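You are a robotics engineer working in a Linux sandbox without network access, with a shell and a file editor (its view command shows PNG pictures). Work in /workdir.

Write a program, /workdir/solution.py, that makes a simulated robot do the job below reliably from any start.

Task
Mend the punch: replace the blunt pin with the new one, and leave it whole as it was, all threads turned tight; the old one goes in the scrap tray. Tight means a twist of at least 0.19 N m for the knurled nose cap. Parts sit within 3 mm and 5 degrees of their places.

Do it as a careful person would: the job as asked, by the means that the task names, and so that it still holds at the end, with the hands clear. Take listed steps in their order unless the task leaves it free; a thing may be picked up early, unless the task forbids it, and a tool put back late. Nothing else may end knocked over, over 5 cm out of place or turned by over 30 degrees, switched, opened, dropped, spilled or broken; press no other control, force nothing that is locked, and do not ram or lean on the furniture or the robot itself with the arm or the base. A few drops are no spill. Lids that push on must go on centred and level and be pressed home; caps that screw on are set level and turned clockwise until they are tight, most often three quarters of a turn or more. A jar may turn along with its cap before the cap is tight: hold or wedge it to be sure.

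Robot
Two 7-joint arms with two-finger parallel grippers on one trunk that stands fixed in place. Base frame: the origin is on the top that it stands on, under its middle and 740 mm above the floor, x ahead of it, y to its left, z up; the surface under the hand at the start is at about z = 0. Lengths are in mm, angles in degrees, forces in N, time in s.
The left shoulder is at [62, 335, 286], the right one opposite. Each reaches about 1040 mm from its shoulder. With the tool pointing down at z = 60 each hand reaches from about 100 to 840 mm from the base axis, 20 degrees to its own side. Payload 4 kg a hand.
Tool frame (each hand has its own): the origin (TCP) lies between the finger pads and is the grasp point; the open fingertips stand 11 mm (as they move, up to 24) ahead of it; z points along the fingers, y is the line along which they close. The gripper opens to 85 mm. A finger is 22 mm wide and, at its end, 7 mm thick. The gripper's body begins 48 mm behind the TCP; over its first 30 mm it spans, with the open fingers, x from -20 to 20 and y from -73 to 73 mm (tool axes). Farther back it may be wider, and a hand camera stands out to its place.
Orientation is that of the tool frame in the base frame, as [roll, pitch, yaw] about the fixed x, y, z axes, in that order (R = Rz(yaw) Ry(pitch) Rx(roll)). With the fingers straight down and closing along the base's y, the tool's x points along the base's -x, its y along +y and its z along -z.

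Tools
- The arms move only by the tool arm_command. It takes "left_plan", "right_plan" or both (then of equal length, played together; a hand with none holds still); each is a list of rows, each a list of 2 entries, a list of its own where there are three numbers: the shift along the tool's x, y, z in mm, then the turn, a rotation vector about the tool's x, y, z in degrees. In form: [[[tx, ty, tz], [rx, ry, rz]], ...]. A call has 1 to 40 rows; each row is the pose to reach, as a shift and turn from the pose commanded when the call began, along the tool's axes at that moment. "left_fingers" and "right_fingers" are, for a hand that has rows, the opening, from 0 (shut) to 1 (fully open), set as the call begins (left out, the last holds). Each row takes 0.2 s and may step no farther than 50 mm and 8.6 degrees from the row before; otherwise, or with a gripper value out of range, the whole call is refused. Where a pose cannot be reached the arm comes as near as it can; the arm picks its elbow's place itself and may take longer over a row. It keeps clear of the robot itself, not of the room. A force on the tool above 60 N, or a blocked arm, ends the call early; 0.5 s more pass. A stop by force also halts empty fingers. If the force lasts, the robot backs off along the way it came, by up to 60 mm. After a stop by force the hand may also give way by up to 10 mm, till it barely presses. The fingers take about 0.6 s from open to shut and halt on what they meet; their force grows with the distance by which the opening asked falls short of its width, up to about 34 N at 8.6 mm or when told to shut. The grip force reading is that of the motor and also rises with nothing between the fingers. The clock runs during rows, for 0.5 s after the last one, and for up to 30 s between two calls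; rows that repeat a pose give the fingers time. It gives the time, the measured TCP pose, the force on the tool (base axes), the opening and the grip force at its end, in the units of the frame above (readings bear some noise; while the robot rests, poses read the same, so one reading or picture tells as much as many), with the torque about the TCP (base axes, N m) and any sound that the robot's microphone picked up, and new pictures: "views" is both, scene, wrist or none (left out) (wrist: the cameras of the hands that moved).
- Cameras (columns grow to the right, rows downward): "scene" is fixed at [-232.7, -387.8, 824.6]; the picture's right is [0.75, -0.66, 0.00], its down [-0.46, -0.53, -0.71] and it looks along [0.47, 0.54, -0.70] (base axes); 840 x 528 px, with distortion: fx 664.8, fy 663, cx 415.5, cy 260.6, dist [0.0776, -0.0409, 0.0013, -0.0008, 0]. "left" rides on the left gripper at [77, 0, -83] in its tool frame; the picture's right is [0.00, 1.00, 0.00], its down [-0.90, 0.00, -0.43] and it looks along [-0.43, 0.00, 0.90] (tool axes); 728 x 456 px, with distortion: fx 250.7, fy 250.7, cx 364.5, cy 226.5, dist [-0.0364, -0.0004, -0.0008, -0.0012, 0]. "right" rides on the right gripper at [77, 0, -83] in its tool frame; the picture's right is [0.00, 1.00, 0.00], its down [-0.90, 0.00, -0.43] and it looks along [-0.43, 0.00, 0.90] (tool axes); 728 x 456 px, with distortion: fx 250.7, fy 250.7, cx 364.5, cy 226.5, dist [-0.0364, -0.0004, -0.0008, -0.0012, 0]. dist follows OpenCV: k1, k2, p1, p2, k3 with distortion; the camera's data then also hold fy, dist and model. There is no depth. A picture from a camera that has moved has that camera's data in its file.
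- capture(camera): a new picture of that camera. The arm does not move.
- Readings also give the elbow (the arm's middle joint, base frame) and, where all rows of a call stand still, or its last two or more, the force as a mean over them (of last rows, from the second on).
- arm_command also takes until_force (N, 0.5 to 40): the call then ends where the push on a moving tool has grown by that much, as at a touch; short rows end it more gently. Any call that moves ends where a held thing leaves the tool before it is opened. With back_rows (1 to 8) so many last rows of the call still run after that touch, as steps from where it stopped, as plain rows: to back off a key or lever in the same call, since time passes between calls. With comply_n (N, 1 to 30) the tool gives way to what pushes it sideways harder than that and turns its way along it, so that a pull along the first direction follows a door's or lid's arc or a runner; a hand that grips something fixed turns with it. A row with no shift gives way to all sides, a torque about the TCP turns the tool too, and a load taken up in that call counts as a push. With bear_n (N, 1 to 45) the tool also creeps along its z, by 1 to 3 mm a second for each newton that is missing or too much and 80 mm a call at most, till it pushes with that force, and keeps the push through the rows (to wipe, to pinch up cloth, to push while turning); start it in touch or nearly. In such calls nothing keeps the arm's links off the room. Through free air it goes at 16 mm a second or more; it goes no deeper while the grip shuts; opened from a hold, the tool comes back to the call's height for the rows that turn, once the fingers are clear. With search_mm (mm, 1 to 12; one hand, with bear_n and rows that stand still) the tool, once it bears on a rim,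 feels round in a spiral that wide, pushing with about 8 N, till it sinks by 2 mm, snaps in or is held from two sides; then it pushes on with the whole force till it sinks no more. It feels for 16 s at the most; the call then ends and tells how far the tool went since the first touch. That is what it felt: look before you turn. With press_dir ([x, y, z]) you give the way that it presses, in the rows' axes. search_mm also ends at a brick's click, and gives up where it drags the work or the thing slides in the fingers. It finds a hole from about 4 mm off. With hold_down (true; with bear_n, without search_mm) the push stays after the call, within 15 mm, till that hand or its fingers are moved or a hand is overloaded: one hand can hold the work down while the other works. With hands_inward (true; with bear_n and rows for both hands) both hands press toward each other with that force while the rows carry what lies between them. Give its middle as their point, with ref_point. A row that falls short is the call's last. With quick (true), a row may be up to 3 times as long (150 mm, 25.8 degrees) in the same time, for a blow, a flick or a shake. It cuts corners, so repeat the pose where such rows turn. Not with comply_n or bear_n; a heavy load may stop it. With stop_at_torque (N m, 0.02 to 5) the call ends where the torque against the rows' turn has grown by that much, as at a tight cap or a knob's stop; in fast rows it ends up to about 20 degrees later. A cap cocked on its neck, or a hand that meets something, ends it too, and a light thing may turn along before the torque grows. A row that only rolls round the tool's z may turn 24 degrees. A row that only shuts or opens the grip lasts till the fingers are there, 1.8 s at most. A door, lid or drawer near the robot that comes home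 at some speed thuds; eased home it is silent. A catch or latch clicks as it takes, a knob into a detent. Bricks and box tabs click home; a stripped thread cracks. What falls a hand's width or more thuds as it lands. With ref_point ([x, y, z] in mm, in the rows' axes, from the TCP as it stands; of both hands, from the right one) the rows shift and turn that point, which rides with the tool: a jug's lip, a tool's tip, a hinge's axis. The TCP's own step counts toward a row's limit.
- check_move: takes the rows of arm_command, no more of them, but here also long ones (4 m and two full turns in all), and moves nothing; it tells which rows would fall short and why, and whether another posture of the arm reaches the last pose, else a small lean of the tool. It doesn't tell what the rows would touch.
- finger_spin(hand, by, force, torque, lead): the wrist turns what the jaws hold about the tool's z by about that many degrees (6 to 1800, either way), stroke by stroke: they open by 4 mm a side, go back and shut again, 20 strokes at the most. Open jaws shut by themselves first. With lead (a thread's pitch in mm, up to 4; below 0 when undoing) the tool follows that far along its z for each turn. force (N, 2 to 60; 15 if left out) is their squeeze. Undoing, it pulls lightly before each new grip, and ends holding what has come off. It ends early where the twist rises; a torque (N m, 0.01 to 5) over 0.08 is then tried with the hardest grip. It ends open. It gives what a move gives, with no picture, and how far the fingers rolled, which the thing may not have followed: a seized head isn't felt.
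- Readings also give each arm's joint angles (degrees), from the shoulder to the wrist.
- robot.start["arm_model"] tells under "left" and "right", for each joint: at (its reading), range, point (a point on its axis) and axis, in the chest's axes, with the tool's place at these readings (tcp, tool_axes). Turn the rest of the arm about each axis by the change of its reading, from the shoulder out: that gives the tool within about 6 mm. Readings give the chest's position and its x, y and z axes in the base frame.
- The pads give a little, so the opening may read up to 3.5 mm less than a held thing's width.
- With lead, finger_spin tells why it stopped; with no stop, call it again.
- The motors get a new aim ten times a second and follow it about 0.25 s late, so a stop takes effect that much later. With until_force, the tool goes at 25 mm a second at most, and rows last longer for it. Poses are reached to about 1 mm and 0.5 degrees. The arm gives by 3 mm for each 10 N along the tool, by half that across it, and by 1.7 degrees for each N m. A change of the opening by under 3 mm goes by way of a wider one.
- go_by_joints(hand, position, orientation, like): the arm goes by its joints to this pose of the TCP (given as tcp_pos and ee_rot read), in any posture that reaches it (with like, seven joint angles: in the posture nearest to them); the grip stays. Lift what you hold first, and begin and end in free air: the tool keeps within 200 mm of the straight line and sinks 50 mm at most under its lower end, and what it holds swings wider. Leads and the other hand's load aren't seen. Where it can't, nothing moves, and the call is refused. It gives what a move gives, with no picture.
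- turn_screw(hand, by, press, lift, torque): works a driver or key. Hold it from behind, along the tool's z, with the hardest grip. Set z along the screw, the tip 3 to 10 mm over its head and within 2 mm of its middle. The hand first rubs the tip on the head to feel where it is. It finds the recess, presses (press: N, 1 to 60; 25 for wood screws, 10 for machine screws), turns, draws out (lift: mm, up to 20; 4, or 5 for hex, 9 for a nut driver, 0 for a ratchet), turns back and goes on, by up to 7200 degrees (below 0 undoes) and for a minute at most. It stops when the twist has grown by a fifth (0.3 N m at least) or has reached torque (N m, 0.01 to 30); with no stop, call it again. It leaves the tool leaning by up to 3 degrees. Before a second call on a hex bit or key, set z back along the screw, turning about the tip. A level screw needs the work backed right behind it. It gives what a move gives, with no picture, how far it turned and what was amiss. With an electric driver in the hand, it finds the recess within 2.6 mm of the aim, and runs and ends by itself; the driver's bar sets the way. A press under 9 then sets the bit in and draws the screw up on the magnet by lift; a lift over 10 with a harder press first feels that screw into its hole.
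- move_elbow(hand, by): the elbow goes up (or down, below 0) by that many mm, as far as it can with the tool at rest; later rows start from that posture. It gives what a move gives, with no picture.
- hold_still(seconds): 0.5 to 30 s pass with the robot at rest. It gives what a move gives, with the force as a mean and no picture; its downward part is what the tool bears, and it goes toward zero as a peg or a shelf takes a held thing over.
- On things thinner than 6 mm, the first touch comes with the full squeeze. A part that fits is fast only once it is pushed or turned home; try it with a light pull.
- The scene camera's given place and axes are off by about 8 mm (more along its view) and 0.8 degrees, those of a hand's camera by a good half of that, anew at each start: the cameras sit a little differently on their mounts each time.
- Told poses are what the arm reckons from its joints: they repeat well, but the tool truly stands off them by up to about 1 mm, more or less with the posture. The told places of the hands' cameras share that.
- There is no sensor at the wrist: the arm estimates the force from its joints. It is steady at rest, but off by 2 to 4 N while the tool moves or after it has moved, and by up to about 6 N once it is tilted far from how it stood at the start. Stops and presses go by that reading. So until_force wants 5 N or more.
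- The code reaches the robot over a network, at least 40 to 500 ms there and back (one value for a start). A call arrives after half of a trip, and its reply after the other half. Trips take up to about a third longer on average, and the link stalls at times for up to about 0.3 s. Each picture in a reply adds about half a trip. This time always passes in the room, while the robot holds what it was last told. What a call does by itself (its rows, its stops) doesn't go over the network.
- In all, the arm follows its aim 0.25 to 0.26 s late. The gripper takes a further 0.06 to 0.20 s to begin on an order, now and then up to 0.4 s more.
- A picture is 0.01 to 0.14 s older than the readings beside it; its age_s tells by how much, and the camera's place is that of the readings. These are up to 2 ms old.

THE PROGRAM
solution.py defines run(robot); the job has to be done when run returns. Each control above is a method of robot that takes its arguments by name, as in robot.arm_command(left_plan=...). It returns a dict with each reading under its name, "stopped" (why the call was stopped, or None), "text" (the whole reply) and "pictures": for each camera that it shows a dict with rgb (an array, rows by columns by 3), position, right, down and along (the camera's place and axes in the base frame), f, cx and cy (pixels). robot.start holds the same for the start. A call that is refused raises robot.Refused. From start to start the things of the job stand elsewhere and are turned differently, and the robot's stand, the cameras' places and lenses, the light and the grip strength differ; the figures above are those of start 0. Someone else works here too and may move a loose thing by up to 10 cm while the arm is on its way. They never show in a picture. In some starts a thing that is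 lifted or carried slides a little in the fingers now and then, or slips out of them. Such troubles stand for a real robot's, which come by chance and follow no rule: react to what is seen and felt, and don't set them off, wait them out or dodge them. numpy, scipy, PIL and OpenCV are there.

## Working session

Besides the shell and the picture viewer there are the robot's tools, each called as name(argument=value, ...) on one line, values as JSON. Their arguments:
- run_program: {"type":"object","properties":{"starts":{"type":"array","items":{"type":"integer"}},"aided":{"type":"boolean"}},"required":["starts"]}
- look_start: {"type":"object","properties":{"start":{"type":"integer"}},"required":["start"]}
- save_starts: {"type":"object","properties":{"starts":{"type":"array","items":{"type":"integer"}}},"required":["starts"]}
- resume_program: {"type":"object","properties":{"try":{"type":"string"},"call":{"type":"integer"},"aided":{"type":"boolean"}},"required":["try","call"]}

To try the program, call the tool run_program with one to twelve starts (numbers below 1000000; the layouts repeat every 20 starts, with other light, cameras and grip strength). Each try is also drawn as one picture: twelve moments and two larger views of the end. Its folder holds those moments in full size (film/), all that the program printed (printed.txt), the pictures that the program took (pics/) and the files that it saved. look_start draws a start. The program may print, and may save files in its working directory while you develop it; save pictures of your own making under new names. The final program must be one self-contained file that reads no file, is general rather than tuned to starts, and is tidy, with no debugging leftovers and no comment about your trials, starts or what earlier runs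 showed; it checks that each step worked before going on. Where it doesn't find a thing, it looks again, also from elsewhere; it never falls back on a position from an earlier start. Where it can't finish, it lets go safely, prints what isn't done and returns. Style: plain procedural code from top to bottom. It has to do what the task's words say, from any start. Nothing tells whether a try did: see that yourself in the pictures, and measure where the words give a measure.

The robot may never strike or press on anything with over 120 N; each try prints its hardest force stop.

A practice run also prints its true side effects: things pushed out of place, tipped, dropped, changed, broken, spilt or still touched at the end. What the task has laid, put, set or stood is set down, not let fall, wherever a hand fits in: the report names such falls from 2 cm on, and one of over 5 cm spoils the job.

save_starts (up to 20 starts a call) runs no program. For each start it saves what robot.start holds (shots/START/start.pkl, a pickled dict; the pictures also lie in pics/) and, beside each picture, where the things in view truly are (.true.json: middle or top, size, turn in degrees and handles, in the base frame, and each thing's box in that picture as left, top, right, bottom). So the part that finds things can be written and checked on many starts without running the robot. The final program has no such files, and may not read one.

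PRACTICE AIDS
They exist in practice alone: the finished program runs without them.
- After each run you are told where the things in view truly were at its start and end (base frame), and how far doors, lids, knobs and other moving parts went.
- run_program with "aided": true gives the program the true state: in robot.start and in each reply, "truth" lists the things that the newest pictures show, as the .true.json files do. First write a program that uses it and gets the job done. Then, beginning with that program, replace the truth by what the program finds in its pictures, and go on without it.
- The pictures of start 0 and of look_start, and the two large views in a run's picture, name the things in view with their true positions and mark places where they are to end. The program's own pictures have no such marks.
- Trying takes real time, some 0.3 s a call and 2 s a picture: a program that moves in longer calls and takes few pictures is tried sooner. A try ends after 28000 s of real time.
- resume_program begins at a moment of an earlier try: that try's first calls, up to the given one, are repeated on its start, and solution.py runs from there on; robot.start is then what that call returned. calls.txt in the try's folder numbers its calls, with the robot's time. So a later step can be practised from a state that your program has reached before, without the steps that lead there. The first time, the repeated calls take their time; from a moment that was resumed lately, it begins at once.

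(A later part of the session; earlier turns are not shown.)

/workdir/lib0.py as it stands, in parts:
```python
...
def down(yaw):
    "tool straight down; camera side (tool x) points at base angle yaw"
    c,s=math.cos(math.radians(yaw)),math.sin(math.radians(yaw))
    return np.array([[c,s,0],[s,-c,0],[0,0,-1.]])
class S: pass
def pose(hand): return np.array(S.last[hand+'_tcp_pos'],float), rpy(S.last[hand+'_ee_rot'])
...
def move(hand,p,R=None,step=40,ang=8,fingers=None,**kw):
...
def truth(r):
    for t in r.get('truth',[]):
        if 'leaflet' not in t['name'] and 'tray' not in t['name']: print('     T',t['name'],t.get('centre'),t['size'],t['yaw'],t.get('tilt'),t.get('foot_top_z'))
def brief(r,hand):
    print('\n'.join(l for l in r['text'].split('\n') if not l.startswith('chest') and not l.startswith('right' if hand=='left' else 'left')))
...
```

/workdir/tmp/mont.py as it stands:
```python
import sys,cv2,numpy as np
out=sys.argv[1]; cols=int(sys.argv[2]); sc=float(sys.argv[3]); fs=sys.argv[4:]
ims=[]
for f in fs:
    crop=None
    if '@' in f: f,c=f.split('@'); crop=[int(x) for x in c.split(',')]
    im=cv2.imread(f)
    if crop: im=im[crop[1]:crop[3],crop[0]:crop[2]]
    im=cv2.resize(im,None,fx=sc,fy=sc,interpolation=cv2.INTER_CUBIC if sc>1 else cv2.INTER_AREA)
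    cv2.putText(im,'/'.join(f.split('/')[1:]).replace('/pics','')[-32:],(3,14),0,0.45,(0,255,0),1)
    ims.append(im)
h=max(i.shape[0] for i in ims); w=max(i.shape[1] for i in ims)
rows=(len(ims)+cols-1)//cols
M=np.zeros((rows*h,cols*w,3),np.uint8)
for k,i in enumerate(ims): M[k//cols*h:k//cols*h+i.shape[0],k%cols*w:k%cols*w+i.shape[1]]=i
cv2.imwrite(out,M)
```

run_program(starts=[0], aided=true)

```text
start 0: the program ran to its end; ended at 188 s after 13 calls; force stops 0; side effects: none; picture: runs/003_start0/film.png
truly, at the start (base frame, mm): new pin middle [112.0, 82.0, 40.0], turned -89.0 degrees; knurled nose cap middle [203.0, 80.0, 94.0], turned -90.0 degrees; blunt pin middle [203.0, 80.0, 97.0], turned -90.0 degrees; scrap tray top [228.0, -160.0, 4.0], turned -90.0 degrees; marking punch leaflet middle [528.0, 160.0, 133.0], turned -96.0 degrees; scrap tray middle [228.0, -160.0, 14.0], turned -90.0 degrees
truly, at the end (base frame, mm): new pin middle [112.0, 82.0, 40.0], turned -89.0 degrees; knurled nose cap middle [203.0, 80.0, 100.0], turned -90.0 degrees; blunt pin middle [203.0, 80.0, 97.0], turned -90.0 degrees; scrap tray top [228.0, -160.0, 4.0], turned -90.0 degrees; scrap tray middle [228.0, -160.0, 14.0], turned -90.0 degrees; marking punch leaflet middle [528.0, 160.0, 133.0], turned -96.0 degrees
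unt pin [203.0, 80.0, 97.0] [21.0, 21.0, 79.0] -90.0 0 [57.0, 136.0]
clock: 61.8
left_tcp_pos: [203.5, 80.4, 109.7]
left_ee_rot: [179.6, 0.1, 44.7]
left_contact_force: [-0.4, 0.6, -0.9]
left_mean force: [-0.69, 0.29, -0.87]
left_wrist_torque: [-0.07, -0.36, 0.06]
left_finger_gap: 54.4
left_grip_force: 0.0
left_joint angles: [79.8, 17.5, 24.5, 132.5, -13.7, 31.7, -89.3]
left_elbow: [89.0, 204.0, 685.8]
fingers rolled: -360.0
strokes: 5
     T new pin [112.0, 82.0, 40.0] [21.0, 21.0, 80.0] -89.0 0 [0.0, 80.0]
     T knurled nose cap [203.0, 80.0, 96.0] [37.0, 37.0, 58.0] -90.0 0 [67.0, 125.0]
     T blunt pin [203.0, 80.0, 97.0] [21.0, 21.0, 79.0] -90.0 0 [57.0, 136.0]
clock: 103.3
left_tcp_pos: [202.9, 79.9, 111.1]
left_ee_rot: [179.4, 0.0, 44.8]
left_contact_force: [-0.5, -0.2, -0.3]
left_mean force: [-0.5, -0.21, -0.21]
left_wrist_torque: [-0.16, -0.1, 0.15]
left_finger_gap: 54.4
left_grip_force: 0.0
left_joint angles: [80.0, 17.2, 24.2, 132.5, -13.0, 31.8, -90.4]
left_elbow: [87.9, 206.1, 687.0]
fingers rolled: -360.0
strokes: 4
     T new pin [112.0, 82.0, 40.0] [21.0, 21.0, 80.0] -89.0 0 [0.0, 80.0]
     T knurled nose cap [203.0, 80.0, 97.0] [37.0, 37.0, 58.0] -90.0 0 [68.0, 126.0]
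     T blunt pin [203.0, 80.0, 97.0] [21.0, 21.0, 79.0] -90.0 0 [57.0, 136.0]
clock: 144.9
left_tcp_pos: [202.6, 79.8, 113.0]
left_ee_rot: [179.4, -0.6, 44.4]
left_contact_force: [-0.4, 1.2, -0.1]
left_mean force: [-0.57, 1.41, -0.28]
left_wrist_torque: [-0.29, 0.07, -0.04]
left_finger_gap: 54.4
left_grip_force: 0.1
left_joint angles: [81.2, 17.1, 25.0, 132.3, -12.0, 32.2, -91.5]
left_elbow: [85.1, 205.9, 686.9]
fingers rolled: -360.0
strokes: 4
     T new pin [112.0, 82.0, 40.0] [21.0, 21.0, 80.0] -89.0 0 [0.0, 80.0]
     T knurled nose cap [203.0, 80.0, 99.0] [37.0, 37.0, 58.0] -91.0 0 [70.0, 128.0]
     T blunt pin [203.0, 80.0, 97.0] [21.0, 21.0, 79.0] -90.0 0 [57.0, 136.0]
clock: 187.8
left_tcp_pos: [203.5, 80.0, 114.8]
left_ee_rot: [179.7, -1.0, 44.7]
left_contact_force: [0.5, 0.6, -1.5]
left_mean force: [0.13, 0.58, -1.42]
left_wrist_torque: [-0.13, 0.05, 0.01]
left_finger_gap: 54.4
left_grip_force: 0.0
left_joint angles: [85.6, 17.5, 30.2, 131.9, -13.9, 33.6, -89.6]
left_elbow: [75.9, 202.1, 686.0]
fingers rolled: -360.0
strokes: 4
     T new pin [112.0, 82.0, 40.0] [21.0, 21.0, 80.0] -89.0 0 [0.0, 80.0]
     T knurled nose cap [203.0, 80.0, 100.0] [37.0, 37.0, 58.0] -90.0 0 [71.0, 129.0]
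     T blunt pin [203.0, 80.0, 97.0] [21.0, 21.0, 79.0] -90.0 0 [57.0, 136.0]
```

```bash
cd /workdir; R=$(ls -d runs/* | tail -1); cat $R/printed.txt; ls $R/pics/*.png
```

```text
move left [420 350 330] -> [419.0, 350.3, 330.0] [-180.0, 0.3, 180.0] F [0.2, 0.6, 0.0] T [-0.11, -0.01, -0.09] gap 85.2 None
move right [ 400 -250  330] -> [400.2, -249.2, 330.4] [180.0, 0.0, -179.9] F [1.5, 0.7, 0.3] T [0.06, 0.21, 0.09] gap 85.2 None
move left [300 150 250] -> [299.6, 149.1, 250.4] [-179.9, -0.1, 89.8] F [0.2, 0.2, -0.1] T [-0.27, -0.01, 0.12] gap 85.2 None
clock: 7.0
left_tcp_pos: [299.6, 149.1, 250.4]
left_ee_rot: [-179.9, -0.1, 89.8]
left_contact_force: [0.2, 0.2, -0.1]
left_wrist_torque: [-0.27, -0.01, 0.12]
left_finger_gap: 85.2
left_grip_force: 0.0
left_joint angles: [47.1, 2.8, 10.9, 114.9, -0.6, 62.4, -125.8]
left_elbow: [79.1, 317.9, 706.1]
left joints allow a turn about the tool's z of: [300.0, -50.0]
move left [203  80 180] -> [203.5, 80.2, 178.7] [-180.0, -0.2, 44.8] F [-0.1, 0.9, -0.2] T [-0.18, 0.04, 0.08] gap 85.2 None
clock: 8.9
left_tcp_pos: [203.5, 80.2, 178.7]
left_ee_rot: [-180.0, -0.2, 44.8]
left_contact_force: [-0.1, 0.9, -0.2]
left_wrist_torque: [-0.18, 0.04, 0.08]
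left_finger_gap: 85.2
left_grip_force: 0.0
left_joint angles: [57.6, 8.0, -2.7, 125.0, 0.7, 47.1, -105.6]
left_elbow: [96.1, 282.9, 703.0]
left joints allow a turn about the tool's z of: [360.0, -70.0]
move left [203  80 108] -> [202.8, 80.3, 108.9] [180.0, 0.0, 45.1] F [-0.5, -0.9, -0.3] T [-0.06, 0.04, 0.14] gap 85.2 None
     T new pin [112.0, 82.0, 40.0] [21.0, 21.0, 80.0] -89.0 0 [0.0, 80.0]
     T knurled nose cap [203.0, 80.0, 94.0] [37.0, 37.0, 58.0] -90.0 0 [65.0, 123.0]
     T blunt pin [203.0, 80.0, 97.0] [21.0, 21.0, 79.0] -90.0 0 [57.0, 136.0]
clock: 61.8
left_tcp_pos: [203.5, 80.4, 109.7]
left_ee_rot: [179.6, 0.1, 44.7]
left_contact_force: [-0.4, 0.6, -0.9]
left_mean force: [-0.69, 0.29, -0.87]
left_wrist_torque: [-0.07, -0.36, 0.06]
left_finger_gap: 54.4
left_grip_force: 0.0
left_joint angles: [79.8, 17.5, 24.5, 132.5, -13.7, 31.7, -89.3]
left_elbow: [89.0, 204.0, 685.8]
fingers rolled: -360.0
strokes: 5
     T new pin [112.0, 82.0, 40.0] [21.0, 21.0, 80.0] -89.0 0 [0.0, 80.0]
     T knurled nose cap [203.0, 80.0, 96.0] [37.0, 37.0, 58.0] -90.0 0 [67.0, 125.0]
     T blunt pin [203.0, 80.0, 97.0] [21.0, 21.0, 79.0] -90.0 0 [57.0, 136.0]
clock: 103.3
left_tcp_pos: [202.9, 79.9, 111.1]
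left_ee_rot: [179.4, 0.0, 44.8]
left_contact_force: [-0.5, -0.2, -0.3]
left_mean force: [-0.5, -0.21, -0.21]
left_wrist_torque: [-0.16, -0.1, 0.15]
left_finger_gap: 54.4
left_grip_force: 0.0
left_joint angles: [80.0, 17.2, 24.2, 132.5, -13.0, 31.8, -90.4]
left_elbow: [87.9, 206.1, 687.0]
fingers rolled: -360.0
strokes: 4
     T new pin [112.0, 82.0, 40.0] [21.0, 21.0, 80.0] -89.0 0 [0.0, 80.0]
     T knurled nose cap [203.0, 80.0, 97.0] [37.0, 37.0, 58.0] -90.0 0 [68.0, 126.0]
     T blunt pin [203.0, 80.0, 97.0] [21.0, 21.0, 79.0] -90.0 0 [57.0, 136.0]
clock: 144.9
left_tcp_pos: [202.6, 79.8, 113.0]
left_ee_rot: [179.4, -0.6, 44.4]
left_contact_force: [-0.4, 1.2, -0.1]
left_mean force: [-0.57, 1.41, -0.28]
left_wrist_torque: [-0.29, 0.07, -0.04]
left_finger_gap: 54.4
left_grip_force: 0.1
left_joint angles: [81.2, 17.1, 25.0, 132.3, -12.0, 32.2, -91.5]
left_elbow: [85.1, 205.9, 686.9]
fingers rolled: -360.0
strokes: 4
     T new pin [112.0, 82.0, 40.0] [21.0, 21.0, 80.0] -89.0 0 [0.0, 80.0]
     T knurled nose cap [203.0, 80.0, 99.0] [37.0, 37.0, 58.0] -91.0 0 [70.0, 128.0]
     T blunt pin [203.0, 80.0, 97.0] [21.0, 21.0, 79.0] -90.0 0 [57.0, 136.0]
clock: 187.8
left_tcp_pos: [203.5, 80.0, 114.8]
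left_ee_rot: [179.7, -1.0, 44.7]
left_contact_force: [0.5, 0.6, -1.5]
left_mean force: [0.13, 0.58, -1.42]
left_wrist_torque: [-0.13, 0.05, 0.01]
left_finger_gap: 54.4
left_grip_force: 0.0
left_joint angles: [85.6, 17.5, 30.2, 131.9, -13.9, 33.6, -89.6]
left_elbow: [75.9, 202.1, 686.0]
fingers rolled: -360.0
strokes: 4
     T new pin [112.0, 82.0, 40.0] [21.0, 21.0, 80.0] -89.0 0 [0.0, 80.0]
     T knurled nose cap [203.0, 80.0, 100.0] [37.0, 37.0, 58.0] -90.0 0 [71.0, 129.0]
     T blunt pin [203.0, 80.0, 97.0] [21.0, 21.0, 79.0] -90.0 0 [57.0, 136.0]
runs/003_start0/pics/000_left.png
runs/003_start0/pics/000_right.png
runs/003_start0/pics/000_scene.png
runs/003_start0/pics/006_left.png
runs/003_start0/pics/006_scene.png
runs/003_start0/pics/009_left.png
runs/003_start0/pics/012_left.png
runs/003_start0/pics/015_left.png
runs/003_start0/pics/018_left.png
```

```bash
cd /workdir; cat runs/003_start0/calls.txt; cat > tmp/e3.py <<'E'
def run(robot):
    S.robot=robot; S.last=robot.start
    h='left'
    for k in range(12):
        r=S.last=robot.finger_spin(hand=h,by=-180,force=30,lead=-1.5); brief(r,h)
        r=robot.capture(camera=h); truth(r)
        if S.last[h+'_finger_gap']<42: break
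    p,R=pose(h)
    r=move(h,[p[0],p[1],200],R,step=8,until_force=15,views='both'); truth(r)
    r=move(h,[203,40,200],down(90),views='both'); truth(r)
E
cat lib0.py tmp/e3.py > solution.py
```

```text
1 1.3 s arm_command
2 3.8 s arm_command
3 7.0 s arm_command
4 8.9 s arm_command
5 10.7 s arm_command
6 61.8 s finger_spin
7 62.1 s capture
8 103.3 s finger_spin
9 103.6 s capture
10 144.9 s finger_spin
11 145.2 s capture
12 187.8 s finger_spin
13 188.1 s capture
```

resume_program(try="003_start0", call=12, aided=true)

```text
start 0: the program ran to its end; ended at 282 s after 8 calls; force stops 0; side effects: none; picture: runs/004_start0/film.png
truly, at the start (base frame, mm): new pin middle [112.0, 82.0, 40.0], turned -89.0 degrees; knurled nose cap middle [203.0, 80.0, 94.0], turned -90.0 degrees; blunt pin middle [203.0, 80.0, 97.0], turned -90.0 degrees; scrap tray top [228.0, -160.0, 4.0], turned -90.0 degrees; marking punch leaflet middle [528.0, 160.0, 133.0], turned -96.0 degrees; scrap tray middle [228.0, -160.0, 14.0], turned -90.0 degrees
truly, at the end (base frame, mm): new pin middle [112.0, 82.0, 40.0], turned -89.0 degrees; knurled nose cap middle [203.0, 80.0, 100.0], turned 65.0 degrees; blunt pin middle [203.0, 80.0, 97.0], turned -90.0 degrees; scrap tray top [228.0, -160.0, 4.0], turned -90.0 degrees; scrap tray middle [228.0, -160.0, 14.0], turned -90.0 degrees; marking punch leaflet middle [528.0, 160.0, 133.0], turned -96.0 degrees
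t_force: [-1.0, 0.3, 0.3]
left_mean force: [-0.75, 0.36, 0.16]
left_wrist_torque: [-0.12, -0.18, 0.12]
left_finger_gap: 54.4
left_grip_force: 0.2
left_joint angles: [87.9, 17.6, 32.8, 131.9, -14.9, 33.8, -88.7]
left_elbow: [71.1, 200.0, 685.9]
fingers rolled: -180.0
strokes: 3
     T new pin [112.0, 82.0, 40.0] [21.0, 21.0, 80.0] -89.0 0 [0.0, 80.0]
     T knurled nose cap [203.0, 80.0, 100.0] [37.0, 37.0, 58.0] 90.0 0 [71.0, 129.0]
     T blunt pin [203.0, 80.0, 97.0] [21.0, 21.0, 79.0] -90.0 0 [57.0, 136.0]
clock: 247.3
left_tcp_pos: [207.5, 84.9, 119.0]
left_ee_rot: [179.7, -1.3, 48.6]
left_contact_force: [-0.3, -0.6, -0.3]
left_mean force: [-0.25, -0.66, -0.39]
left_wrist_torque: [-0.09, -0.02, -0.05]
left_finger_gap: 54.4
left_grip_force: 0.0
left_joint angles: [87.5, 17.0, 33.6, 131.8, -14.1, 34.7, -92.0]
left_elbow: [72.1, 204.0, 687.1]
fingers rolled: -180.0
strokes: 4
     T new pin [112.0, 82.0, 40.0] [21.0, 21.0, 80.0] -89.0 0 [0.0, 80.0]
     T knurled nose cap [203.0, 80.0, 100.0] [37.0, 37.0, 58.0] 92.0 0 [71.0, 129.0]
     T blunt pin [203.0, 80.0, 97.0] [21.0, 21.0, 79.0] -90.0 0 [57.0, 136.0]
clock: 274.6
left_tcp_pos: [185.6, 104.1, 118.1]
left_ee_rot: [178.5, 0.0, 139.8]
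left_contact_force: [-1.1, 0.6, -0.8]
left_mean force: [-1.04, 0.72, -0.71]
left_wrist_torque: [-0.29, -0.28, 0.05]
left_finger_gap: 0.0
left_grip_force: 23.9
left_joint angles: [112.2, 20.7, 63.4, 136.6, -28.6, 37.6, -166.7]
left_elbow: [10.1, 184.0, 676.9]
fingers rolled: -66.0
strokes: 3
stopped: the grip shut on nothing
     T new pin [112.0, 82.0, 40.0] [21.0, 21.0, 80.0] -89.0 0 [0.0, 80.0]
     T knurled nose cap [203.0, 80.0, 100.0] [37.0, 37.0, 58.0] 65.0 0 [71.0, 129.0]
     T blunt pin [203.0, 80.0, 97.0] [21.0, 21.0, 79.0] -90.0 0 [57.0, 136.0]
move left [185.6 104.1 200. ] -> [186.2, 104.0, 200.0] [178.5, 0.0, 139.8] F [-0.4, 0.2, 0.2] T [-0.2, -0.1, -0.04] gap 0.0 None
     T new pin [112.0, 82.0, 40.0] [21.0, 21.0, 80.0] -89.0 0 [0.0, 80.0]
     T knurled nose cap [203.0, 80.0, 100.0] [37.0, 37.0, 58.0] 65.0 0 [71.0, 129.0]
     T blunt pin [203.0, 80.0, 97.0] [21.0, 21.0, 79.0] -90.0 0 [57.0, 136.0]
move left [203  40 200] -> [202.5, 40.4, 200.0] [-179.9, -0.2, 89.9] F [-0.7, 0.3, -0.7] T [-0.15, -0.05, 0.12] gap 0.0 None
     T new pin [112.0, 82.0, 40.0] [21.0, 21.0, 80.0] -89.0 0 [0.0, 80.0]
     T knurled nose cap [203.0, 80.0, 100.0] [37.0, 37.0, 58.0] 65.0 0 [71.0, 129.0]
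     T blunt pin [203.0, 80.0, 97.0] [21.0, 21.0, 79.0] -90.0 0 [57.0, 136.0]
```

```bash
cd /workdir; R=$(ls -d runs/* | tail -1); grep -v -e joint -e elbow -e ee_rot -e contact -e torque $R/printed.txt | grep -v 'new pin'; ls $R/pics/*.png
```

```text
clock: 213.9
left_tcp_pos: [202.7, 79.7, 115.8]
left_mean force: [-0.75, 0.36, 0.16]
left_finger_gap: 54.4
left_grip_force: 0.2
fingers rolled: -180.0
strokes: 3
     T knurled nose cap [203.0, 80.0, 100.0] [37.0, 37.0, 58.0] 90.0 0 [71.0, 129.0]
     T blunt pin [203.0, 80.0, 97.0] [21.0, 21.0, 79.0] -90.0 0 [57.0, 136.0]
clock: 247.3
left_tcp_pos: [207.5, 84.9, 119.0]
left_mean force: [-0.25, -0.66, -0.39]
left_finger_gap: 54.4
left_grip_force: 0.0
fingers rolled: -180.0
strokes: 4
     T knurled nose cap [203.0, 80.0, 100.0] [37.0, 37.0, 58.0] 92.0 0 [71.0, 129.0]
     T blunt pin [203.0, 80.0, 97.0] [21.0, 21.0, 79.0] -90.0 0 [57.0, 136.0]
clock: 274.6
left_tcp_pos: [185.6, 104.1, 118.1]
left_mean force: [-1.04, 0.72, -0.71]
left_finger_gap: 0.0
left_grip_force: 23.9
fingers rolled: -66.0
strokes: 3
stopped: the grip shut on nothing
     T knurled nose cap [203.0, 80.0, 100.0] [37.0, 37.0, 58.0] 65.0 0 [71.0, 129.0]
     T blunt pin [203.0, 80.0, 97.0] [21.0, 21.0, 79.0] -90.0 0 [57.0, 136.0]
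move left [185.6 104.1 200. ] -> [186.2, 104.0, 200.0] [178.5, 0.0, 139.8] F [-0.4, 0.2, 0.2] T [-0.2, -0.1, -0.04] gap 0.0 None
     T knurled nose cap [203.0, 80.0, 100.0] [37.0, 37.0, 58.0] 65.0 0 [71.0, 129.0]
     T blunt pin [203.0, 80.0, 97.0] [21.0, 21.0, 79.0] -90.0 0 [57.0, 136.0]
move left [203  40 200] -> [202.5, 40.4, 200.0] [-179.9, -0.2, 89.9] F [-0.7, 0.3, -0.7] T [-0.15, -0.05, 0.12] gap 0.0 None
     T knurled nose cap [203.0, 80.0, 100.0] [37.0, 37.0, 58.0] 65.0 0 [71.0, 129.0]
     T blunt pin [203.0, 80.0, 97.0] [21.0, 21.0, 79.0] -90.0 0 [57.0, 136.0]
runs/004_start0/pics/021_left.png
runs/004_start0/pics/024_left.png
runs/004_start0/pics/027_left.png
runs/004_start0/pics/028_left.png
runs/004_start0/pics/028_scene.png
runs/004_start0/pics/029_left.png
runs/004_start0/pics/029_scene.png
```

```bash
cd /workdir; P=runs/004_start0/pics; python3 tmp/mont.py tmp/v2.png 2 1.0 runs/003_start0/pics/006_left.png runs/003_start0/pics/018_left.png $P/024_left.png $P/027_left.png $P/028_left.png $P/029_left.png; cat runs/004_start0/calls.txt
```

```text
1 1.3 s arm_command
2 3.8 s arm_command
3 7.0 s arm_command
4 8.9 s arm_command
5 10.7 s arm_command
6 61.8 s finger_spin
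7 62.1 s capture
8 103.3 s finger_spin
9 103.6 s capture
10 144.9 s finger_spin
11 145.2 s capture
12 187.8 s finger_spin
13 213.9 s finger_spin
14 214.1 s capture
15 247.3 s finger_spin
16 247.6 s capture
17 274.6 s finger_spin
18 274.8 s capture
19 279.0 s arm_command
20 281.5 s arm_command
```

View /workdir/tmp/v2.png

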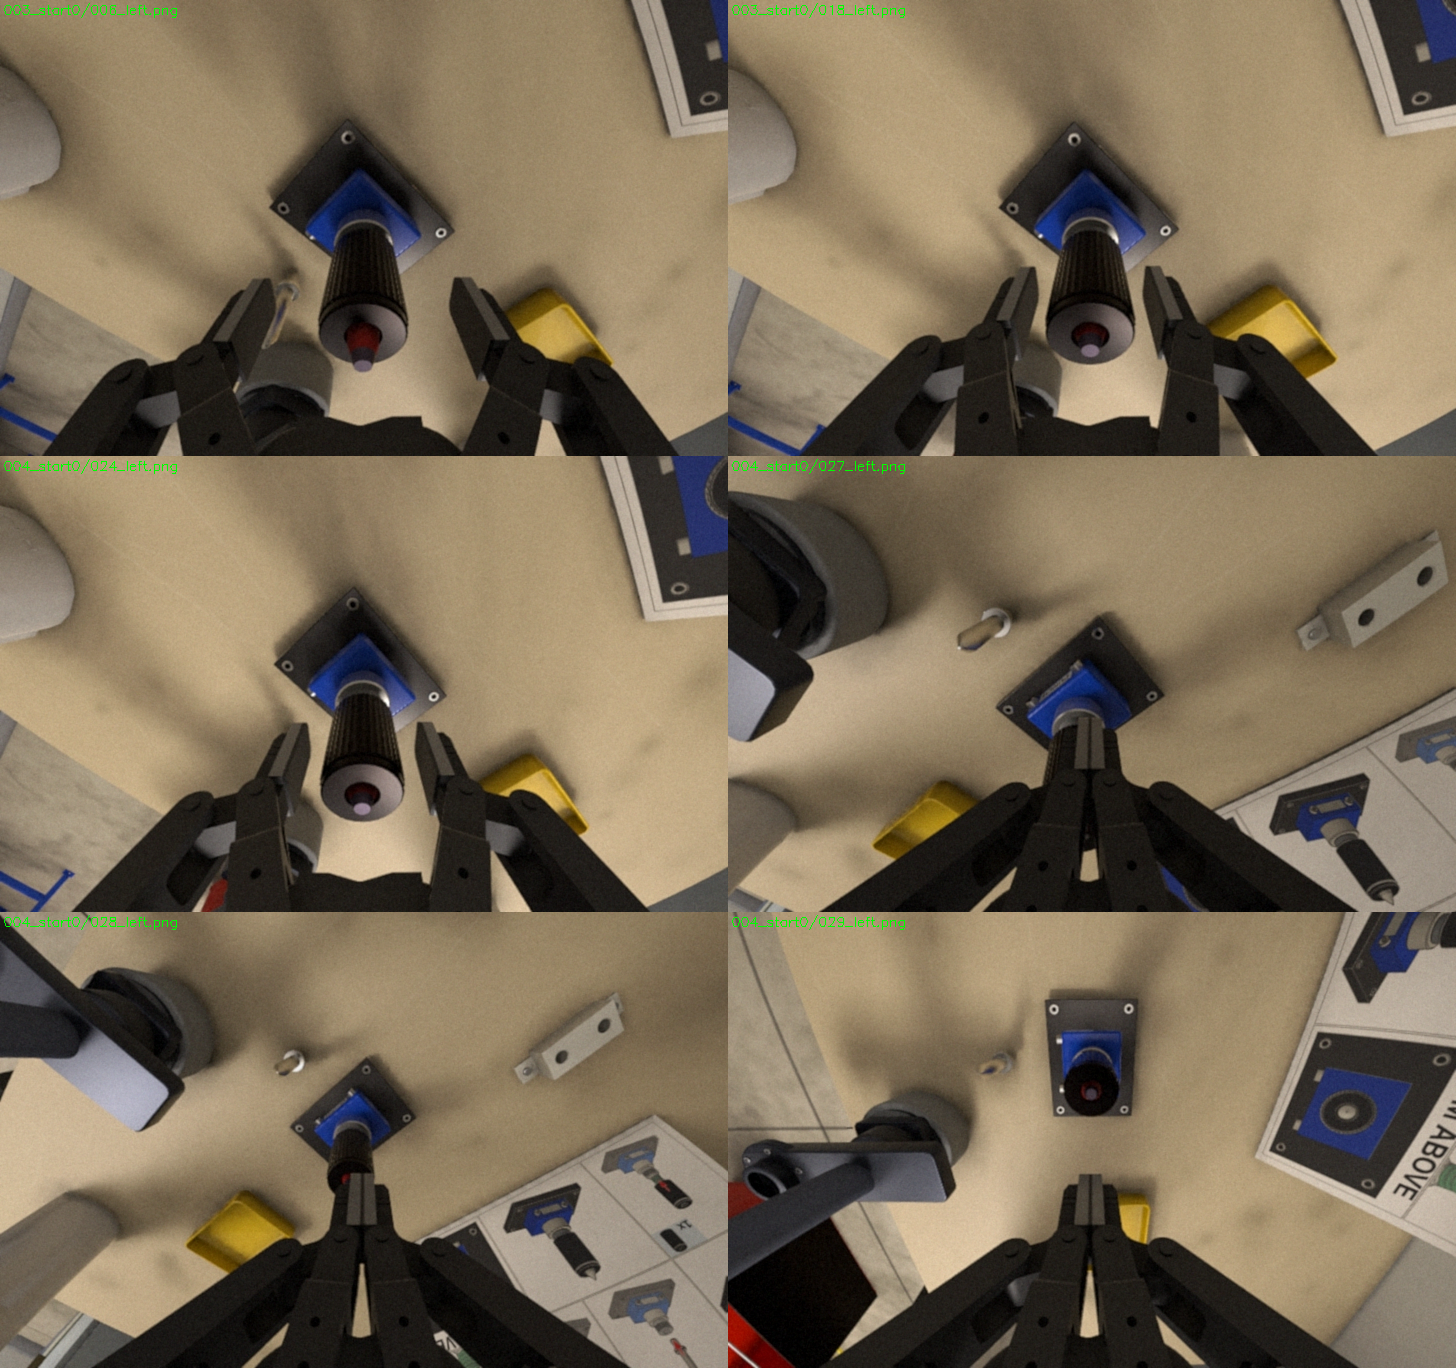

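```bash
cd /workdir; cat > lib1.py <<'E'
import numpy as np, cv2, math
from scipy.spatial.transform import Rotation as Rot

def rpy(v): return Rot.from_euler('xyz', v, degrees=True).as_matrix()
def down(yaw):
    c,s=math.cos(math.radians(yaw)),math.sin(math.radians(yaw))
    return np.array([[c,s,0],[s,-c,0],[0,0,-1.]])
class S: cmd={}
def init(robot):
    S.robot=robot; S.last=robot.start
    for h in('left','right'): S.cmd[h]=pose(h)
def pose(hand): return np.array(S.last[hand+'_tcp_pos'],float), rpy(S.last[hand+'_ee_rot'])
def rows_to(p0,R0,p1,R1,step=40,ang=8):
    d=R0.T@(np.array(p1,float)-p0); rv=Rot.from_matrix(R0.T@R1).as_rotvec(degrees=True)
    n=max(1,int(math.ceil(max(np.linalg.norm(d)/step,np.linalg.norm(rv)/ang))))
    return [[(d*k/n).tolist(),(rv*k/n).tolist()] for k in range(1,n+1)]
def move(hand,p=None,R=None,step=40,ang=8,fingers=None,hold=0,**kw):
    p0,R0=S.cmd[hand]
    if R is None: R=R0
    if p is None: p=p0
    p=np.array(p,float)
    rows=rows_to(p0,R0,p,R,step,ang); rows+=[rows[-1]]*hold
    a={hand+'_plan':rows}
    if fingers is not None: a[hand+'_fingers']=fingers
    r=S.last=S.robot.arm_command(**a,**kw)
    pm,Rm=pose(hand)
    S.cmd[hand]=(p,R)
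    extra=[l for l in r['text'].split('\n') if not l.startswith(('left_','right_','chest','clock','left joints','right joints'))]
    print('%.1f'%r['clock'],hand,np.round(p,1),'err',np.round(pm-p,1),np.round(Rot.from_matrix(Rm@R.T).as_rotvec(degrees=True),1),'F',r.get(hand+'_mean force',r[hand+'_contact_force']),'T',r[hand+'_wrist_torque'],'gap',r[hand+'_finger_gap'],r[hand+'_grip_force'],extra)
    if r['stopped'] or 'bear_n' in kw or 'comply_n' in kw or np.linalg.norm(pm-p)>5: S.cmd[hand]=(pm,Rm)
    return r
def truth(r):
    for t in r.get('truth',[]):
        if 'leaflet' not in t['name'] and 'tray' not in t['name']: print('     T',t['name'],t.get('centre'),t['size'],t['yaw'],t.get('tilt'),t.get('foot_top_z'))
def brief(r,hand):
    print('\n'.join(l for l in r['text'].split('\n') if not l.startswith('chest') and not l.startswith('right' if hand=='left' else 'left')))
E
cat > tmp/e3.py <<'E'
def run(robot):
    init(robot)
    h='left'
    move(h,[203,80,112],down(45),hold=3)
    move(h,fingers=0,hold=4,views='wrist')
    move(h,[203,80,120],step=2,until_force=8)
    r=move(h,[203,80,190],step=8,until_force=15,views='both'); truth(r)
    r=move(h,[330,0,190],views='both'); truth(r)
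    r=move(h,[330,0,55]); 
    r=move(h,[330,0,30],step=2,until_force=5,views='both'); truth(r)
    r=move(h,fingers=0.8,hold=4,views='wrist'); truth(r)
    r=move(h,[330,0,170],step=20,views='wrist'); truth(r)
    r=move(h,[203,80,170],fingers=1,views='wrist'); truth(r)
    r=move(h,[203,80,120],views='wrist'); truth(r)
    r=move(h,[203-20,80-20,110],views='both'); truth(r)
    r=move(h,[203,80,170],views='wrist'); truth(r)
    for k in range(8):
        t=np.array([230,100,200])+np.random.RandomState(k).uniform(-30,30,3)
        move(h,t)
        move(h,hold=3)
        for j in range(3):
            move(h,S.cmd[h][0]+t-pose(h)[0]); print('      resid',np.round(pose(h)[0]-t,1))
E
cat lib1.py tmp/e3.py > solution.py
```

```text
(no output)
```

resume_program(try="003_start0", call=12, aided=true)

```text
start 0: the program ran to its end; ended at 257 s after 53 calls; force stops 0; side effects: none; picture: runs/005_start0/film.png
truly, at the start (base frame, mm): new pin middle [112.0, 82.0, 40.0], turned -89.0 degrees; knurled nose cap middle [203.0, 80.0, 94.0], turned -90.0 degrees; blunt pin middle [203.0, 80.0, 97.0], turned -90.0 degrees; scrap tray top [228.0, -160.0, 4.0], turned -90.0 degrees; marking punch leaflet middle [528.0, 160.0, 133.0], turned -96.0 degrees; scrap tray middle [228.0, -160.0, 14.0], turned -90.0 degrees
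truly, at the end (base frame, mm): new pin middle [112.0, 82.0, 40.0], turned -89.0 degrees; green die spring middle [202.0, 80.0, 91.0], turned -83.0 degrees; bronze guide bush middle [203.0, 80.0, 110.0], turned -82.0 degrees; knurled nose cap middle [317.0, 6.0, 29.0], turned -91.0 degrees; blunt pin middle [203.0, 80.0, 97.0], turned -91.0 degrees; scrap tray top [228.0, -160.0, 4.0], turned -90.0 degrees; scrap tray middle [228.0, -160.0, 14.0], turned -90.0 degrees; marking punch leaflet middle [528.0, 160.0, 133.0], turned -96.0 degrees
.  0.1] F [-1.9, 1.7, -0.9] T [-0.27, -0.24, 0.25] gap 85.2 0.0 ['stops so far: 1']
      resid [ 0.5 -0.4 -0.3]
240.9 left [213.3 122.2 182.4] err [-0.9  0.8 -0. ] [0.  0.  0.1] F [-0.9, 0.5, -1.5] T [0.0, -0.04, 0.07] gap 85.2 0.0 ['stops so far: 1']
242.5 left [213.3 122.2 182.4] err [-0.6  0.3 -0. ] [0.  0.  0.1] F [-0.85, 0.49, -1.63] T [-0.06, -0.02, 0.08] gap 85.2 0.0 ['stops so far: 1']
243.4 left [213.9 122.  182.4] err [-0.2  0.   0.1] [0.  0.  0.1] F [-0.6, -0.5, -2.0] T [0.13, 0.02, 0.05] gap 85.2 0.0 ['stops so far: 1']
      resid [ 0.4 -0.2  0.1]
244.4 left [213.6 122.2 182.3] err [ 0.  -0.2  0.2] [0.  0.  0.1] F [-0.8, -0.1, -1.4] T [0.04, 0.0, 0.05] gap 85.2 0.1 ['stops so far: 1']
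      resid [ 0.3 -0.2  0.1]
245.4 left [213.3 122.5 182.2] err [-0.5  0.2  0.2] [0.  0.  0.1] F [0.0, -0.7, -1.0] T [0.01, 0.14, 0.08] gap 85.2 0.1 ['stops so far: 1']
      resid [-0.5  0.5 -0. ]
246.6 left [253.6  89.9 219.3] err [-0.6  0.4  0.4] [0. 0. 0.] F [-0.5, 0.2, -0.8] T [-0.08, -0.03, -0.03] gap 85.2 0.0 ['stops so far: 1']
248.2 left [253.6  89.9 219.3] err [-0.7  0.6  0.2] [0.  0.  0.1] F [-0.54, -0.05, -1.11] T [-0.05, -0.02, -0.05] gap 85.2 0.0 ['stops so far: 1']
249.2 left [254.2  89.3 219. ] err [-0.6  0.4  0.6] [0.  0.  0.1] F [-0.6, 0.3, -1.0] T [-0.03, -0.04, 0.0] gap 85.2 0.1 ['stops so far: 1']
      resid [ 0.  -0.2  0.3]
250.2 left [254.2  89.6 218.7] err [-0.7  0.5 -0.4] [0.  0.  0.1] F [-0.1, 0.9, -0.3] T [-0.13, 0.01, 0.06] gap 85.2 0.0 ['stops so far: 1']
      resid [-0.1  0.2 -1. ]
251.2 left [254.3  89.4 219.7] err [-0.5  0.4 -0.2] [0.  0.  0.1] F [-0.6, 0.8, -1.8] T [-0.1, 0.02, 0.04] gap 85.2 0.1 ['stops so far: 1']
      resid [ 0.2 -0.1  0.2]
252.3 left [204.6 116.8 196.3] err [-1.1  0.1 -0.1] [-0.1 -0.1  0.1] F [-0.3, -0.7, -0.7] T [0.11, -0.11, 0.11] gap 85.2 0.0 ['stops so far: 1']
253.9 left [204.6 116.8 196.3] err [-0.7  0.  -0.1] [0.  0.  0.1] F [-0.68, 0.14, -0.6] T [-0.03, -0.18, 0.12] gap 85.2 0.0 ['stops so far: 1']
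254.9 left [205.3 116.8 196.4] err [-1.4  0.  -0.2] [0.  0.  0.1] F [-0.7, 0.0, -0.8] T [0.0, -0.16, 0.11] gap 85.2 0.1 ['stops so far: 1']
      resid [-0.7  0.  -0.1]
255.9 left [205.9 116.8 196.5] err [-0.2  0.3 -0.3] [0.  0.  0.1] F [-1.5, 0.4, -2.3] T [-0.02, -0.19, 0.07] gap 85.2 0.0 ['stops so far: 1']
      resid [ 1.1  0.3 -0.1]
256.8 left [204.8 116.5 196.6] err [-0.8  0.3 -0.3] [0.  0.  0.1] F [-0.7, 0.2, -1.6] T [0.1, -0.11, 0.17] gap 85.2 0.1 ['stops so far: 1']
      resid [-0.6  0.  -0. ]
```

```bash
cd /workdir; R=$(ls -d runs/* | tail -1); cat $R/printed.txt | grep -v 'new pin' | head -90; ls $R/pics/*.png
```

```text
189.3 left [203.  80. 112.] err [ 0.4  0.3 -0.1] [0.1 0.1 0.2] F [-1.63, -0.34, 0.12] T [-0.05, -0.27, 0.09] gap 54.4 0.2 []
191.4 left [203.  80. 112.] err [0.4 0.2 0. ] [0.1 0.1 0.2] F [-1.69, -0.06, 0.51] T [-0.08, -0.27, 0.08] gap 35.6 33.8 []
193.0 left [203.  80. 120.] err [ 0.4  0.2 -8. ] [0.1 0.1 0.2] F [-1.6, 0.4, 0.4] T [-0.14, -0.25, 0.06] gap 35.6 34.0 ["stopped in row 3 (left hand): the force on the tool changed by as much as was asked; the commanded pose now lies on the row's line, as far along as the tool got"]
194.2 left [203.  80. 190.] err [  0.6  -0.3 -77.4] [-0.1 -0.   0. ] F [-0.5, 0.2, 0.7] T [-0.06, -0.1, -0.04] gap 35.6 33.4 ["stopped in row 2 (left hand): the force on the tool changed by as much as was asked; the commanded pose now lies on the row's line, as far along as the tool got"]
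     T knurled nose cap [203.0, 80.0, 100.0] [37.0, 37.0, 58.0] -90.0 0 [71.0, 129.0]
     T blunt pin [203.0, 80.0, 97.0] [21.0, 21.0, 79.0] -90.0 0 [57.0, 136.0]
196.2 left [330.   0. 190.] err [-100.6   68.6  -25.6] [ 7.4  9.8 -0.6] F [4.9, -2.4, 0.0] T [-0.04, -0.2, -0.04] gap 36.0 33.8 ['stops so far: 1', 'stopped in row 5 (left hand): the arm was blocked; the commanded pose is now the measured one']
     T green die spring [201.0, 81.0, 92.0] [21.0, 21.0, 22.0] -82.0 3 [80.0, 104.0]
     T bronze guide bush [200.0, 81.0, 111.0] [22.0, 22.0, 16.0] -81.0 3 [102.0, 120.0]
     T knurled nose cap [227.0, 70.0, 152.0] [37.0, 37.0, 58.0] -92.0 12 [119.0, 186.0]
     T blunt pin [201.0, 80.0, 97.0] [21.0, 21.0, 79.0] -90.0 3 [57.0, 137.0]
198.4 left [330.   0.  55.] err [-4.5  2.  -2.7] [ 0.6  1.  -0. ] F [-0.5, 0.2, -3.4] T [-0.04, -0.05, 0.12] gap 35.6 34.0 ['stops so far: 1']
200.5 left [330.   0.  30.] err [-2.9  0.7 14.4] [-0.  -0.  -0.1] F [-1.1, -0.6, -2.1] T [-0.06, -0.19, 0.1] gap 35.6 33.9 ['stops so far: 1', "stopped in row 7 (left hand): the force on the tool changed by as much as was asked; the commanded pose now lies on the row's line, as far along as the tool got"]
     T green die spring [202.0, 80.0, 91.0] [21.0, 21.0, 22.0] -83.0 0 [80.0, 102.0]
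     T bronze guide bush [203.0, 80.0, 110.0] [22.0, 22.0, 16.0] -82.0 0 [102.0, 118.0]
     T knurled nose cap [324.0, 2.0, 33.0] [37.0, 37.0, 58.0] -91.0 15 [-2.0, 67.0]
     T blunt pin [203.0, 80.0, 97.0] [21.0, 21.0, 79.0] -91.0 0 [57.0, 136.0]
203.0 left [327.1   0.7  44.4] err [-0.1  0.3 -0.1] [0.  0.  0.1] F [-1.73, -0.33, -1.61] T [-0.11, -0.25, 0.1] gap 68.4 0.0 ['stops so far: 1']
     T green die spring [202.0, 80.0, 91.0] [21.0, 21.0, 22.0] -83.0 0 [80.0, 102.0]
     T bronze guide bush [203.0, 80.0, 110.0] [22.0, 22.0, 16.0] -82.0 0 [102.0, 118.0]
     T knurled nose cap [317.0, 6.0, 29.0] [37.0, 37.0, 58.0] -91.0 0 [0.0, 58.0]
     T blunt pin [203.0, 80.0, 97.0] [21.0, 21.0, 79.0] -91.0 0 [57.0, 136.0]
205.3 left [330.   0. 170.] err [-0.6  0.6  0.3] [-0.1 -0.1  0.1] F [0.1, 0.4, -1.5] T [-0.07, -0.01, 0.17] gap 68.4 0.1 ['stops so far: 1']
     T green die spring [202.0, 80.0, 91.0] [21.0, 21.0, 22.0] -83.0 0 [80.0, 102.0]
     T bronze guide bush [203.0, 80.0, 110.0] [22.0, 22.0, 16.0] -82.0 0 [102.0, 118.0]
     T knurled nose cap [317.0, 6.0, 29.0] [37.0, 37.0, 58.0] -91.0 0 [0.0, 58.0]
     T blunt pin [203.0, 80.0, 97.0] [21.0, 21.0, 79.0] -91.0 0 [57.0, 136.0]
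207.2 left [203.  80. 170.] err [-0.6  0.8 -0.2] [-0.1 -0.1  0.1] F [-0.9, 0.5, -0.6] T [-0.01, -0.18, -0.09] gap 85.2 0.0 ['stops so far: 1']
     T green die spring [202.0, 80.0, 91.0] [21.0, 21.0, 22.0] -83.0 0 [80.0, 102.0]
     T bronze guide bush [203.0, 80.0, 110.0] [22.0, 22.0, 16.0] -82.0 0 [102.0, 118.0]
     T knurled nose cap [317.0, 6.0, 29.0] [37.0, 37.0, 58.0] -91.0 0 [0.0, 58.0]
     T blunt pin [203.0, 80.0, 97.0] [21.0, 21.0, 79.0] -91.0 0 [57.0, 136.0]
208.5 left [203.  80. 120.] err [ 0.   0.3 -0.8] [0.1 0.1 0.1] F [-1.2, -0.5, -1.2] T [0.09, -0.19, 0.19] gap 85.2 0.0 ['stops so far: 1']
     T green die spring [202.0, 80.0, 91.0] [21.0, 21.0, 22.0] -83.0 0 [80.0, 102.0]
     T bronze guide bush [203.0, 80.0, 110.0] [22.0, 22.0, 16.0] -82.0 0 [102.0, 118.0]
     T knurled nose cap [317.0, 6.0, 29.0] [37.0, 37.0, 58.0] -91.0 0 [0.0, 58.0]
     T blunt pin [203.0, 80.0, 97.0] [21.0, 21.0, 79.0] -91.0 0 [57.0, 136.0]
209.6 left [183.  60. 110.] err [-0.8 -0.2 -0.9] [ 0.1 -0.1  0. ] F [-1.3, 0.3, -0.5] T [-0.08, -0.09, 0.07] gap 85.2 0.2 ['stops so far: 1']
     T green die spring [202.0, 80.0, 91.0] [21.0, 21.0, 22.0] -83.0 0 [80.0, 102.0]
     T bronze guide bush [203.0, 80.0, 110.0] [22.0, 22.0, 16.0] -82.0 0 [102.0, 118.0]
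     T knurled nose cap [317.0, 6.0, 29.0] [37.0, 37.0, 58.0] -91.0 0 [0.0, 58.0]
     T blunt pin [203.0, 80.0, 97.0] [21.0, 21.0, 79.0] -91.0 0 [57.0, 136.0]
211.0 left [203.  80. 170.] err [-0.4  0.1  0.4] [-0.2 -0.1  0.1] F [-0.5, -0.8, -0.8] T [0.02, -0.22, 0.04] gap 85.2 0.1 ['stops so far: 1']
     T green die spring [202.0, 80.0, 91.0] [21.0, 21.0, 22.0] -83.0 0 [80.0, 102.0]
     T bronze guide bush [203.0, 80.0, 110.0] [22.0, 22.0, 16.0] -82.0 0 [102.0, 118.0]
     T knurled nose cap [317.0, 6.0, 29.0] [37.0, 37.0, 58.0] -91.0 0 [0.0, 58.0]
     T blunt pin [203.0, 80.0, 97.0] [21.0, 21.0, 79.0] -91.0 0 [57.0, 136.0]
212.5 left [232.9 112.9 206.2] err [-0.3  0.5  0.2] [-0.1  0.   0.1] F [-0.8, 0.6, -1.4] T [-0.17, -0.1, 0.1] gap 85.2 0.0 ['stops so far: 1']
214.2 left [232.9 112.9 206.2] err [-0.5  0.2 -0.1] [0.  0.  0.1] F [-1.48, 0.55, -0.8] T [-0.16, -0.18, 0.13] gap 85.2 0.1 ['stops so far: 1']
215.2 left [233.5 112.7 206.2] err [-1.1  0.4 -0.1] [0.  0.  0.1] F [-1.3, 0.3, -0.7] T [-0.14, -0.15, 0.12] gap 85.2 0.0 ['stops so far: 1']
      resid [-0.5  0.2 -0.1]
216.2 left [234.  112.5 206.3] err [-0.8 -0.  -0.2] [0.  0.  0.1] F [-1.4, 0.1, -1.0] T [-0.14, -0.14, 0.18] gap 85.2 0.1 ['stops so far: 1']
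      resid [ 0.3 -0.4 -0.1]
217.2 left [233.7 112.9 206.4] err [-0.6 -0.4 -0.3] [0.  0.  0.1] F [-1.5, -0.3, -1.3] T [-0.08, -0.16, 0.16] gap 85.2 0.1 ['stops so far: 1']
      resid [ 0.2 -0.4 -0.1]
218.2 left [225.  113.2 170. ] err [-0.9  0.2 -0.1] [0.1 0.1 0.1] F [-0.9, 0.5, -0.7] T [-0.18, -0.22, 0.07] gap 85.2 0.1 ['stops so far: 1']
219.8 left [225.  113.2 170. ] err [-0.9  0.3 -0. ] [0.  0.  0.1] F [-1.11, 0.14, -1.31] T [-0.11, -0.26, 0.04] gap 85.2 0.1 ['stops so far: 1']
220.8 left [225.9 112.9 170. ] err [-1.  -0.   0.1] [0.  0.  0.1] F [-1.3, 0.6, -0.6] T [-0.16, -0.27, 0.08] gap 85.2 0.0 ['stops so far: 1']
      resid [-0.1 -0.3  0.1]
221.7 left [226.1 113.3 169.9] err [-0.5  0.3  0.2] [0.  0.  0.1] F [0.1, 0.0, -0.7] T [-0.09, -0.07, 0.13] gap 85.2 0.0 ['stops so far: 1']
      resid [0.6 0.4 0.1]
222.7 left [225.5 112.9 169.8] err [-0.6 -0.2  0.3] [0.  0.  0.1] F [0.1, -0.4, -0.7] T [0.02, -0.07, 0.11] gap 85.2 0.1 ['stops so far: 1']
      resid [-0.1 -0.5  0.1]
223.8 left [226.2  71.6 203. ] err [-0.7  0.2 -0.6] [-0.  -0.1  0. ] F [-1.7, 0.3, -1.5] T [-0.13, -0.23, 0.1] gap 85.2 0.0 ['stops so far: 1']
225.4 left [226.2  71.6 203. ] err [-0.9  0.1 -0.5] [0.  0.  0.1] F [-0.41, -0.16, -0.8] T [-0.13, -0.09, 0.19] gap 85.2 0.1 ['stops so far: 1']
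226.4 left [227.   71.4 203.5] err [-0.1  0.3  0.5] [0.  0.  0.1] F [-1.4, 0.6, -1.3] T [-0.27, -0.16, 0.16] gap 85.2 0.1 ['stops so far: 1']
      resid [0.7 0.1 1. ]
227.4 left [226.3  71.3 202.4] err [-1.2 -0.2 -0.2] [0.  0.  0.1] F [-0.6, -0.2, -1.6] T [-0.12, -0.07, 0.19] gap 85.2 0.1 ['stops so far: 1']
      resid [-1.1 -0.5 -0.8]
228.4 left [227.3  71.7 203.2] err [-0.9  0.1  0.1] [0.  0.  0.1] F [-0.9, 0.3, -1.6] T [-0.19, -0.08, 0.16] gap 85.2 0.1 ['stops so far: 1']
      resid [0.2 0.2 0.3]
229.6 left [233.  112.5 187.5] err [-0.9  0.3  0. ] [-0.1  0.1  0.1] F [-1.2, 0.9, -1.1] T [-0.22, -0.25, -0.01] gap 85.2 0.1 ['stops so far: 1']
231.2 left [233.  112.5 187.5] err [-1.1  0.5  0. ] [0.  0.  0.1] F [-1.57, 0.38, -1.26] T [-0.14, -0.3, 0.01] gap 85.2 0.1 ['stops so far: 1']
232.1 left [234.2 112.  187.4] err [-1.  -0.1  0.1] [0.  0.  0.1] F [-1.5, -0.8, -0.4] T [-0.04, -0.24, -0.06] gap 85.2 0.1 ['stops so far: 1']
      resid [ 0.2 -0.6  0. ]
233.1 left [234.  112.6 187.4] err [-0.3  0.2  0. ] [0.  0.  0.1] F [-1.4, -0.1, -1.1] T [-0.13, -0.22, -0.02] gap 85.2 0.0 ['stops so far: 1']
      resid [ 0.7  0.3 -0.1]
234.1 left [233.4 112.3 187.4] err [-1.1  0.2 -0. ] [0.  0.  0.1] F [-1.9, -0.2, -1.2] T [-0.08, -0.3, -0.07] gap 85.2 0.1 ['stops so far: 1']
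      resid [-0.7  0.  -0.1]
235.2 left [258.  102.8 228.4] err [-0.5  0.2  0.6] [-0.1 -0.1  0.1] F [-1.2, -0.7, -1.3] T [0.03, -0.25, 0.13] gap 85.2 0.2 ['stops so far: 1']
236.8 left [258.  102.8 228.4] err [-0.8  0.3  0.1] [0.  0.  0.1] F [-1.19, -0.65, -0.96] T [0.01, -0.18, 0.14] gap 85.2 0.0 ['stops so far: 1']
237.7 left [258.8 102.6 228.2] err [-0.8 -0.1  0.4] [0.  0.  0.1] F [-1.0, -0.7, -1.0] T [0.04, -0.16, 0.17] gap 85.2 0.0 ['stops so far: 1']
      resid [-0.  -0.3  0.2]
238.7 left [258.9 102.9 228. ] err [-1.2  0.3 -0.1] [0.  0.  0.1] F [-0.9, 0.7, -0.8] T [-0.13, -0.13, 0.19] gap 85.2 0.0 ['stops so far: 1']
      resid [-0.3  0.4 -0.5]
239.7 left [259.2 102.5 228.4] err [-0.7 -0.1 -0.3] [0.  0.  0.1] F [-1.9, 1.7, -0.9] T [-0.27, -0.24, 0.25] gap 85.2 0.0 ['stops so far: 1']
      resid [ 0.5 -0.4 -0.3]
240.9 left [213.3 122.2 182.4] err [-0.9  0.8 -0. ] [0.  0.  0.1] F [-0.9, 0.5, -1.5] T [0.0, -0.04, 0.07] gap 85.2 0.0 ['stops so far: 1']
242.5 left [213.3 122.2 182.4] err [-0.6  0.3 -0. ] [0.  0.  0.1] F [-0.85, 0.49, -1.63] T [-0.06, -0.02, 0.08] gap 85.2 0.0 ['stops so far: 1']
243.4 left [213.9 122.  182.4] err [-0.2  0.   0.1] [0.  0.  0.1] F [-0.6, -0.5, -2.0] T [0.13, 0.02, 0.05] gap 85.2 0.0 ['stops so far: 1']
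runs/005_start0/pics/021_left.png
runs/005_start0/pics/023_left.png
runs/005_start0/pics/023_scene.png
runs/005_start0/pics/024_left.png
runs/005_start0/pics/024_scene.png
runs/005_start0/pics/026_left.png
runs/005_start0/pics/026_scene.png
runs/005_start0/pics/027_left.png
runs/005_start0/pics/028_left.png
runs/005_start0/pics/029_left.png
runs/005_start0/pics/030_left.png
runs/005_start0/pics/031_left.png
runs/005_start0/pics/031_scene.png
runs/005_start0/pics/032_left.png
```

```bash
cd /workdir; P=runs/005_start0/pics; python3 tmp/mont.py tmp/v2.png 3 2.0 $P/021_left.png@230,100,500,440 $P/026_left.png@230,100,500,440 $P/028_left.png@230,100,500,440  $P/029_left.png@230,100,500,440 $P/030_left.png@230,100,500,440 $P/031_left.png@230,60,500,400
```

```text
(no output)
```

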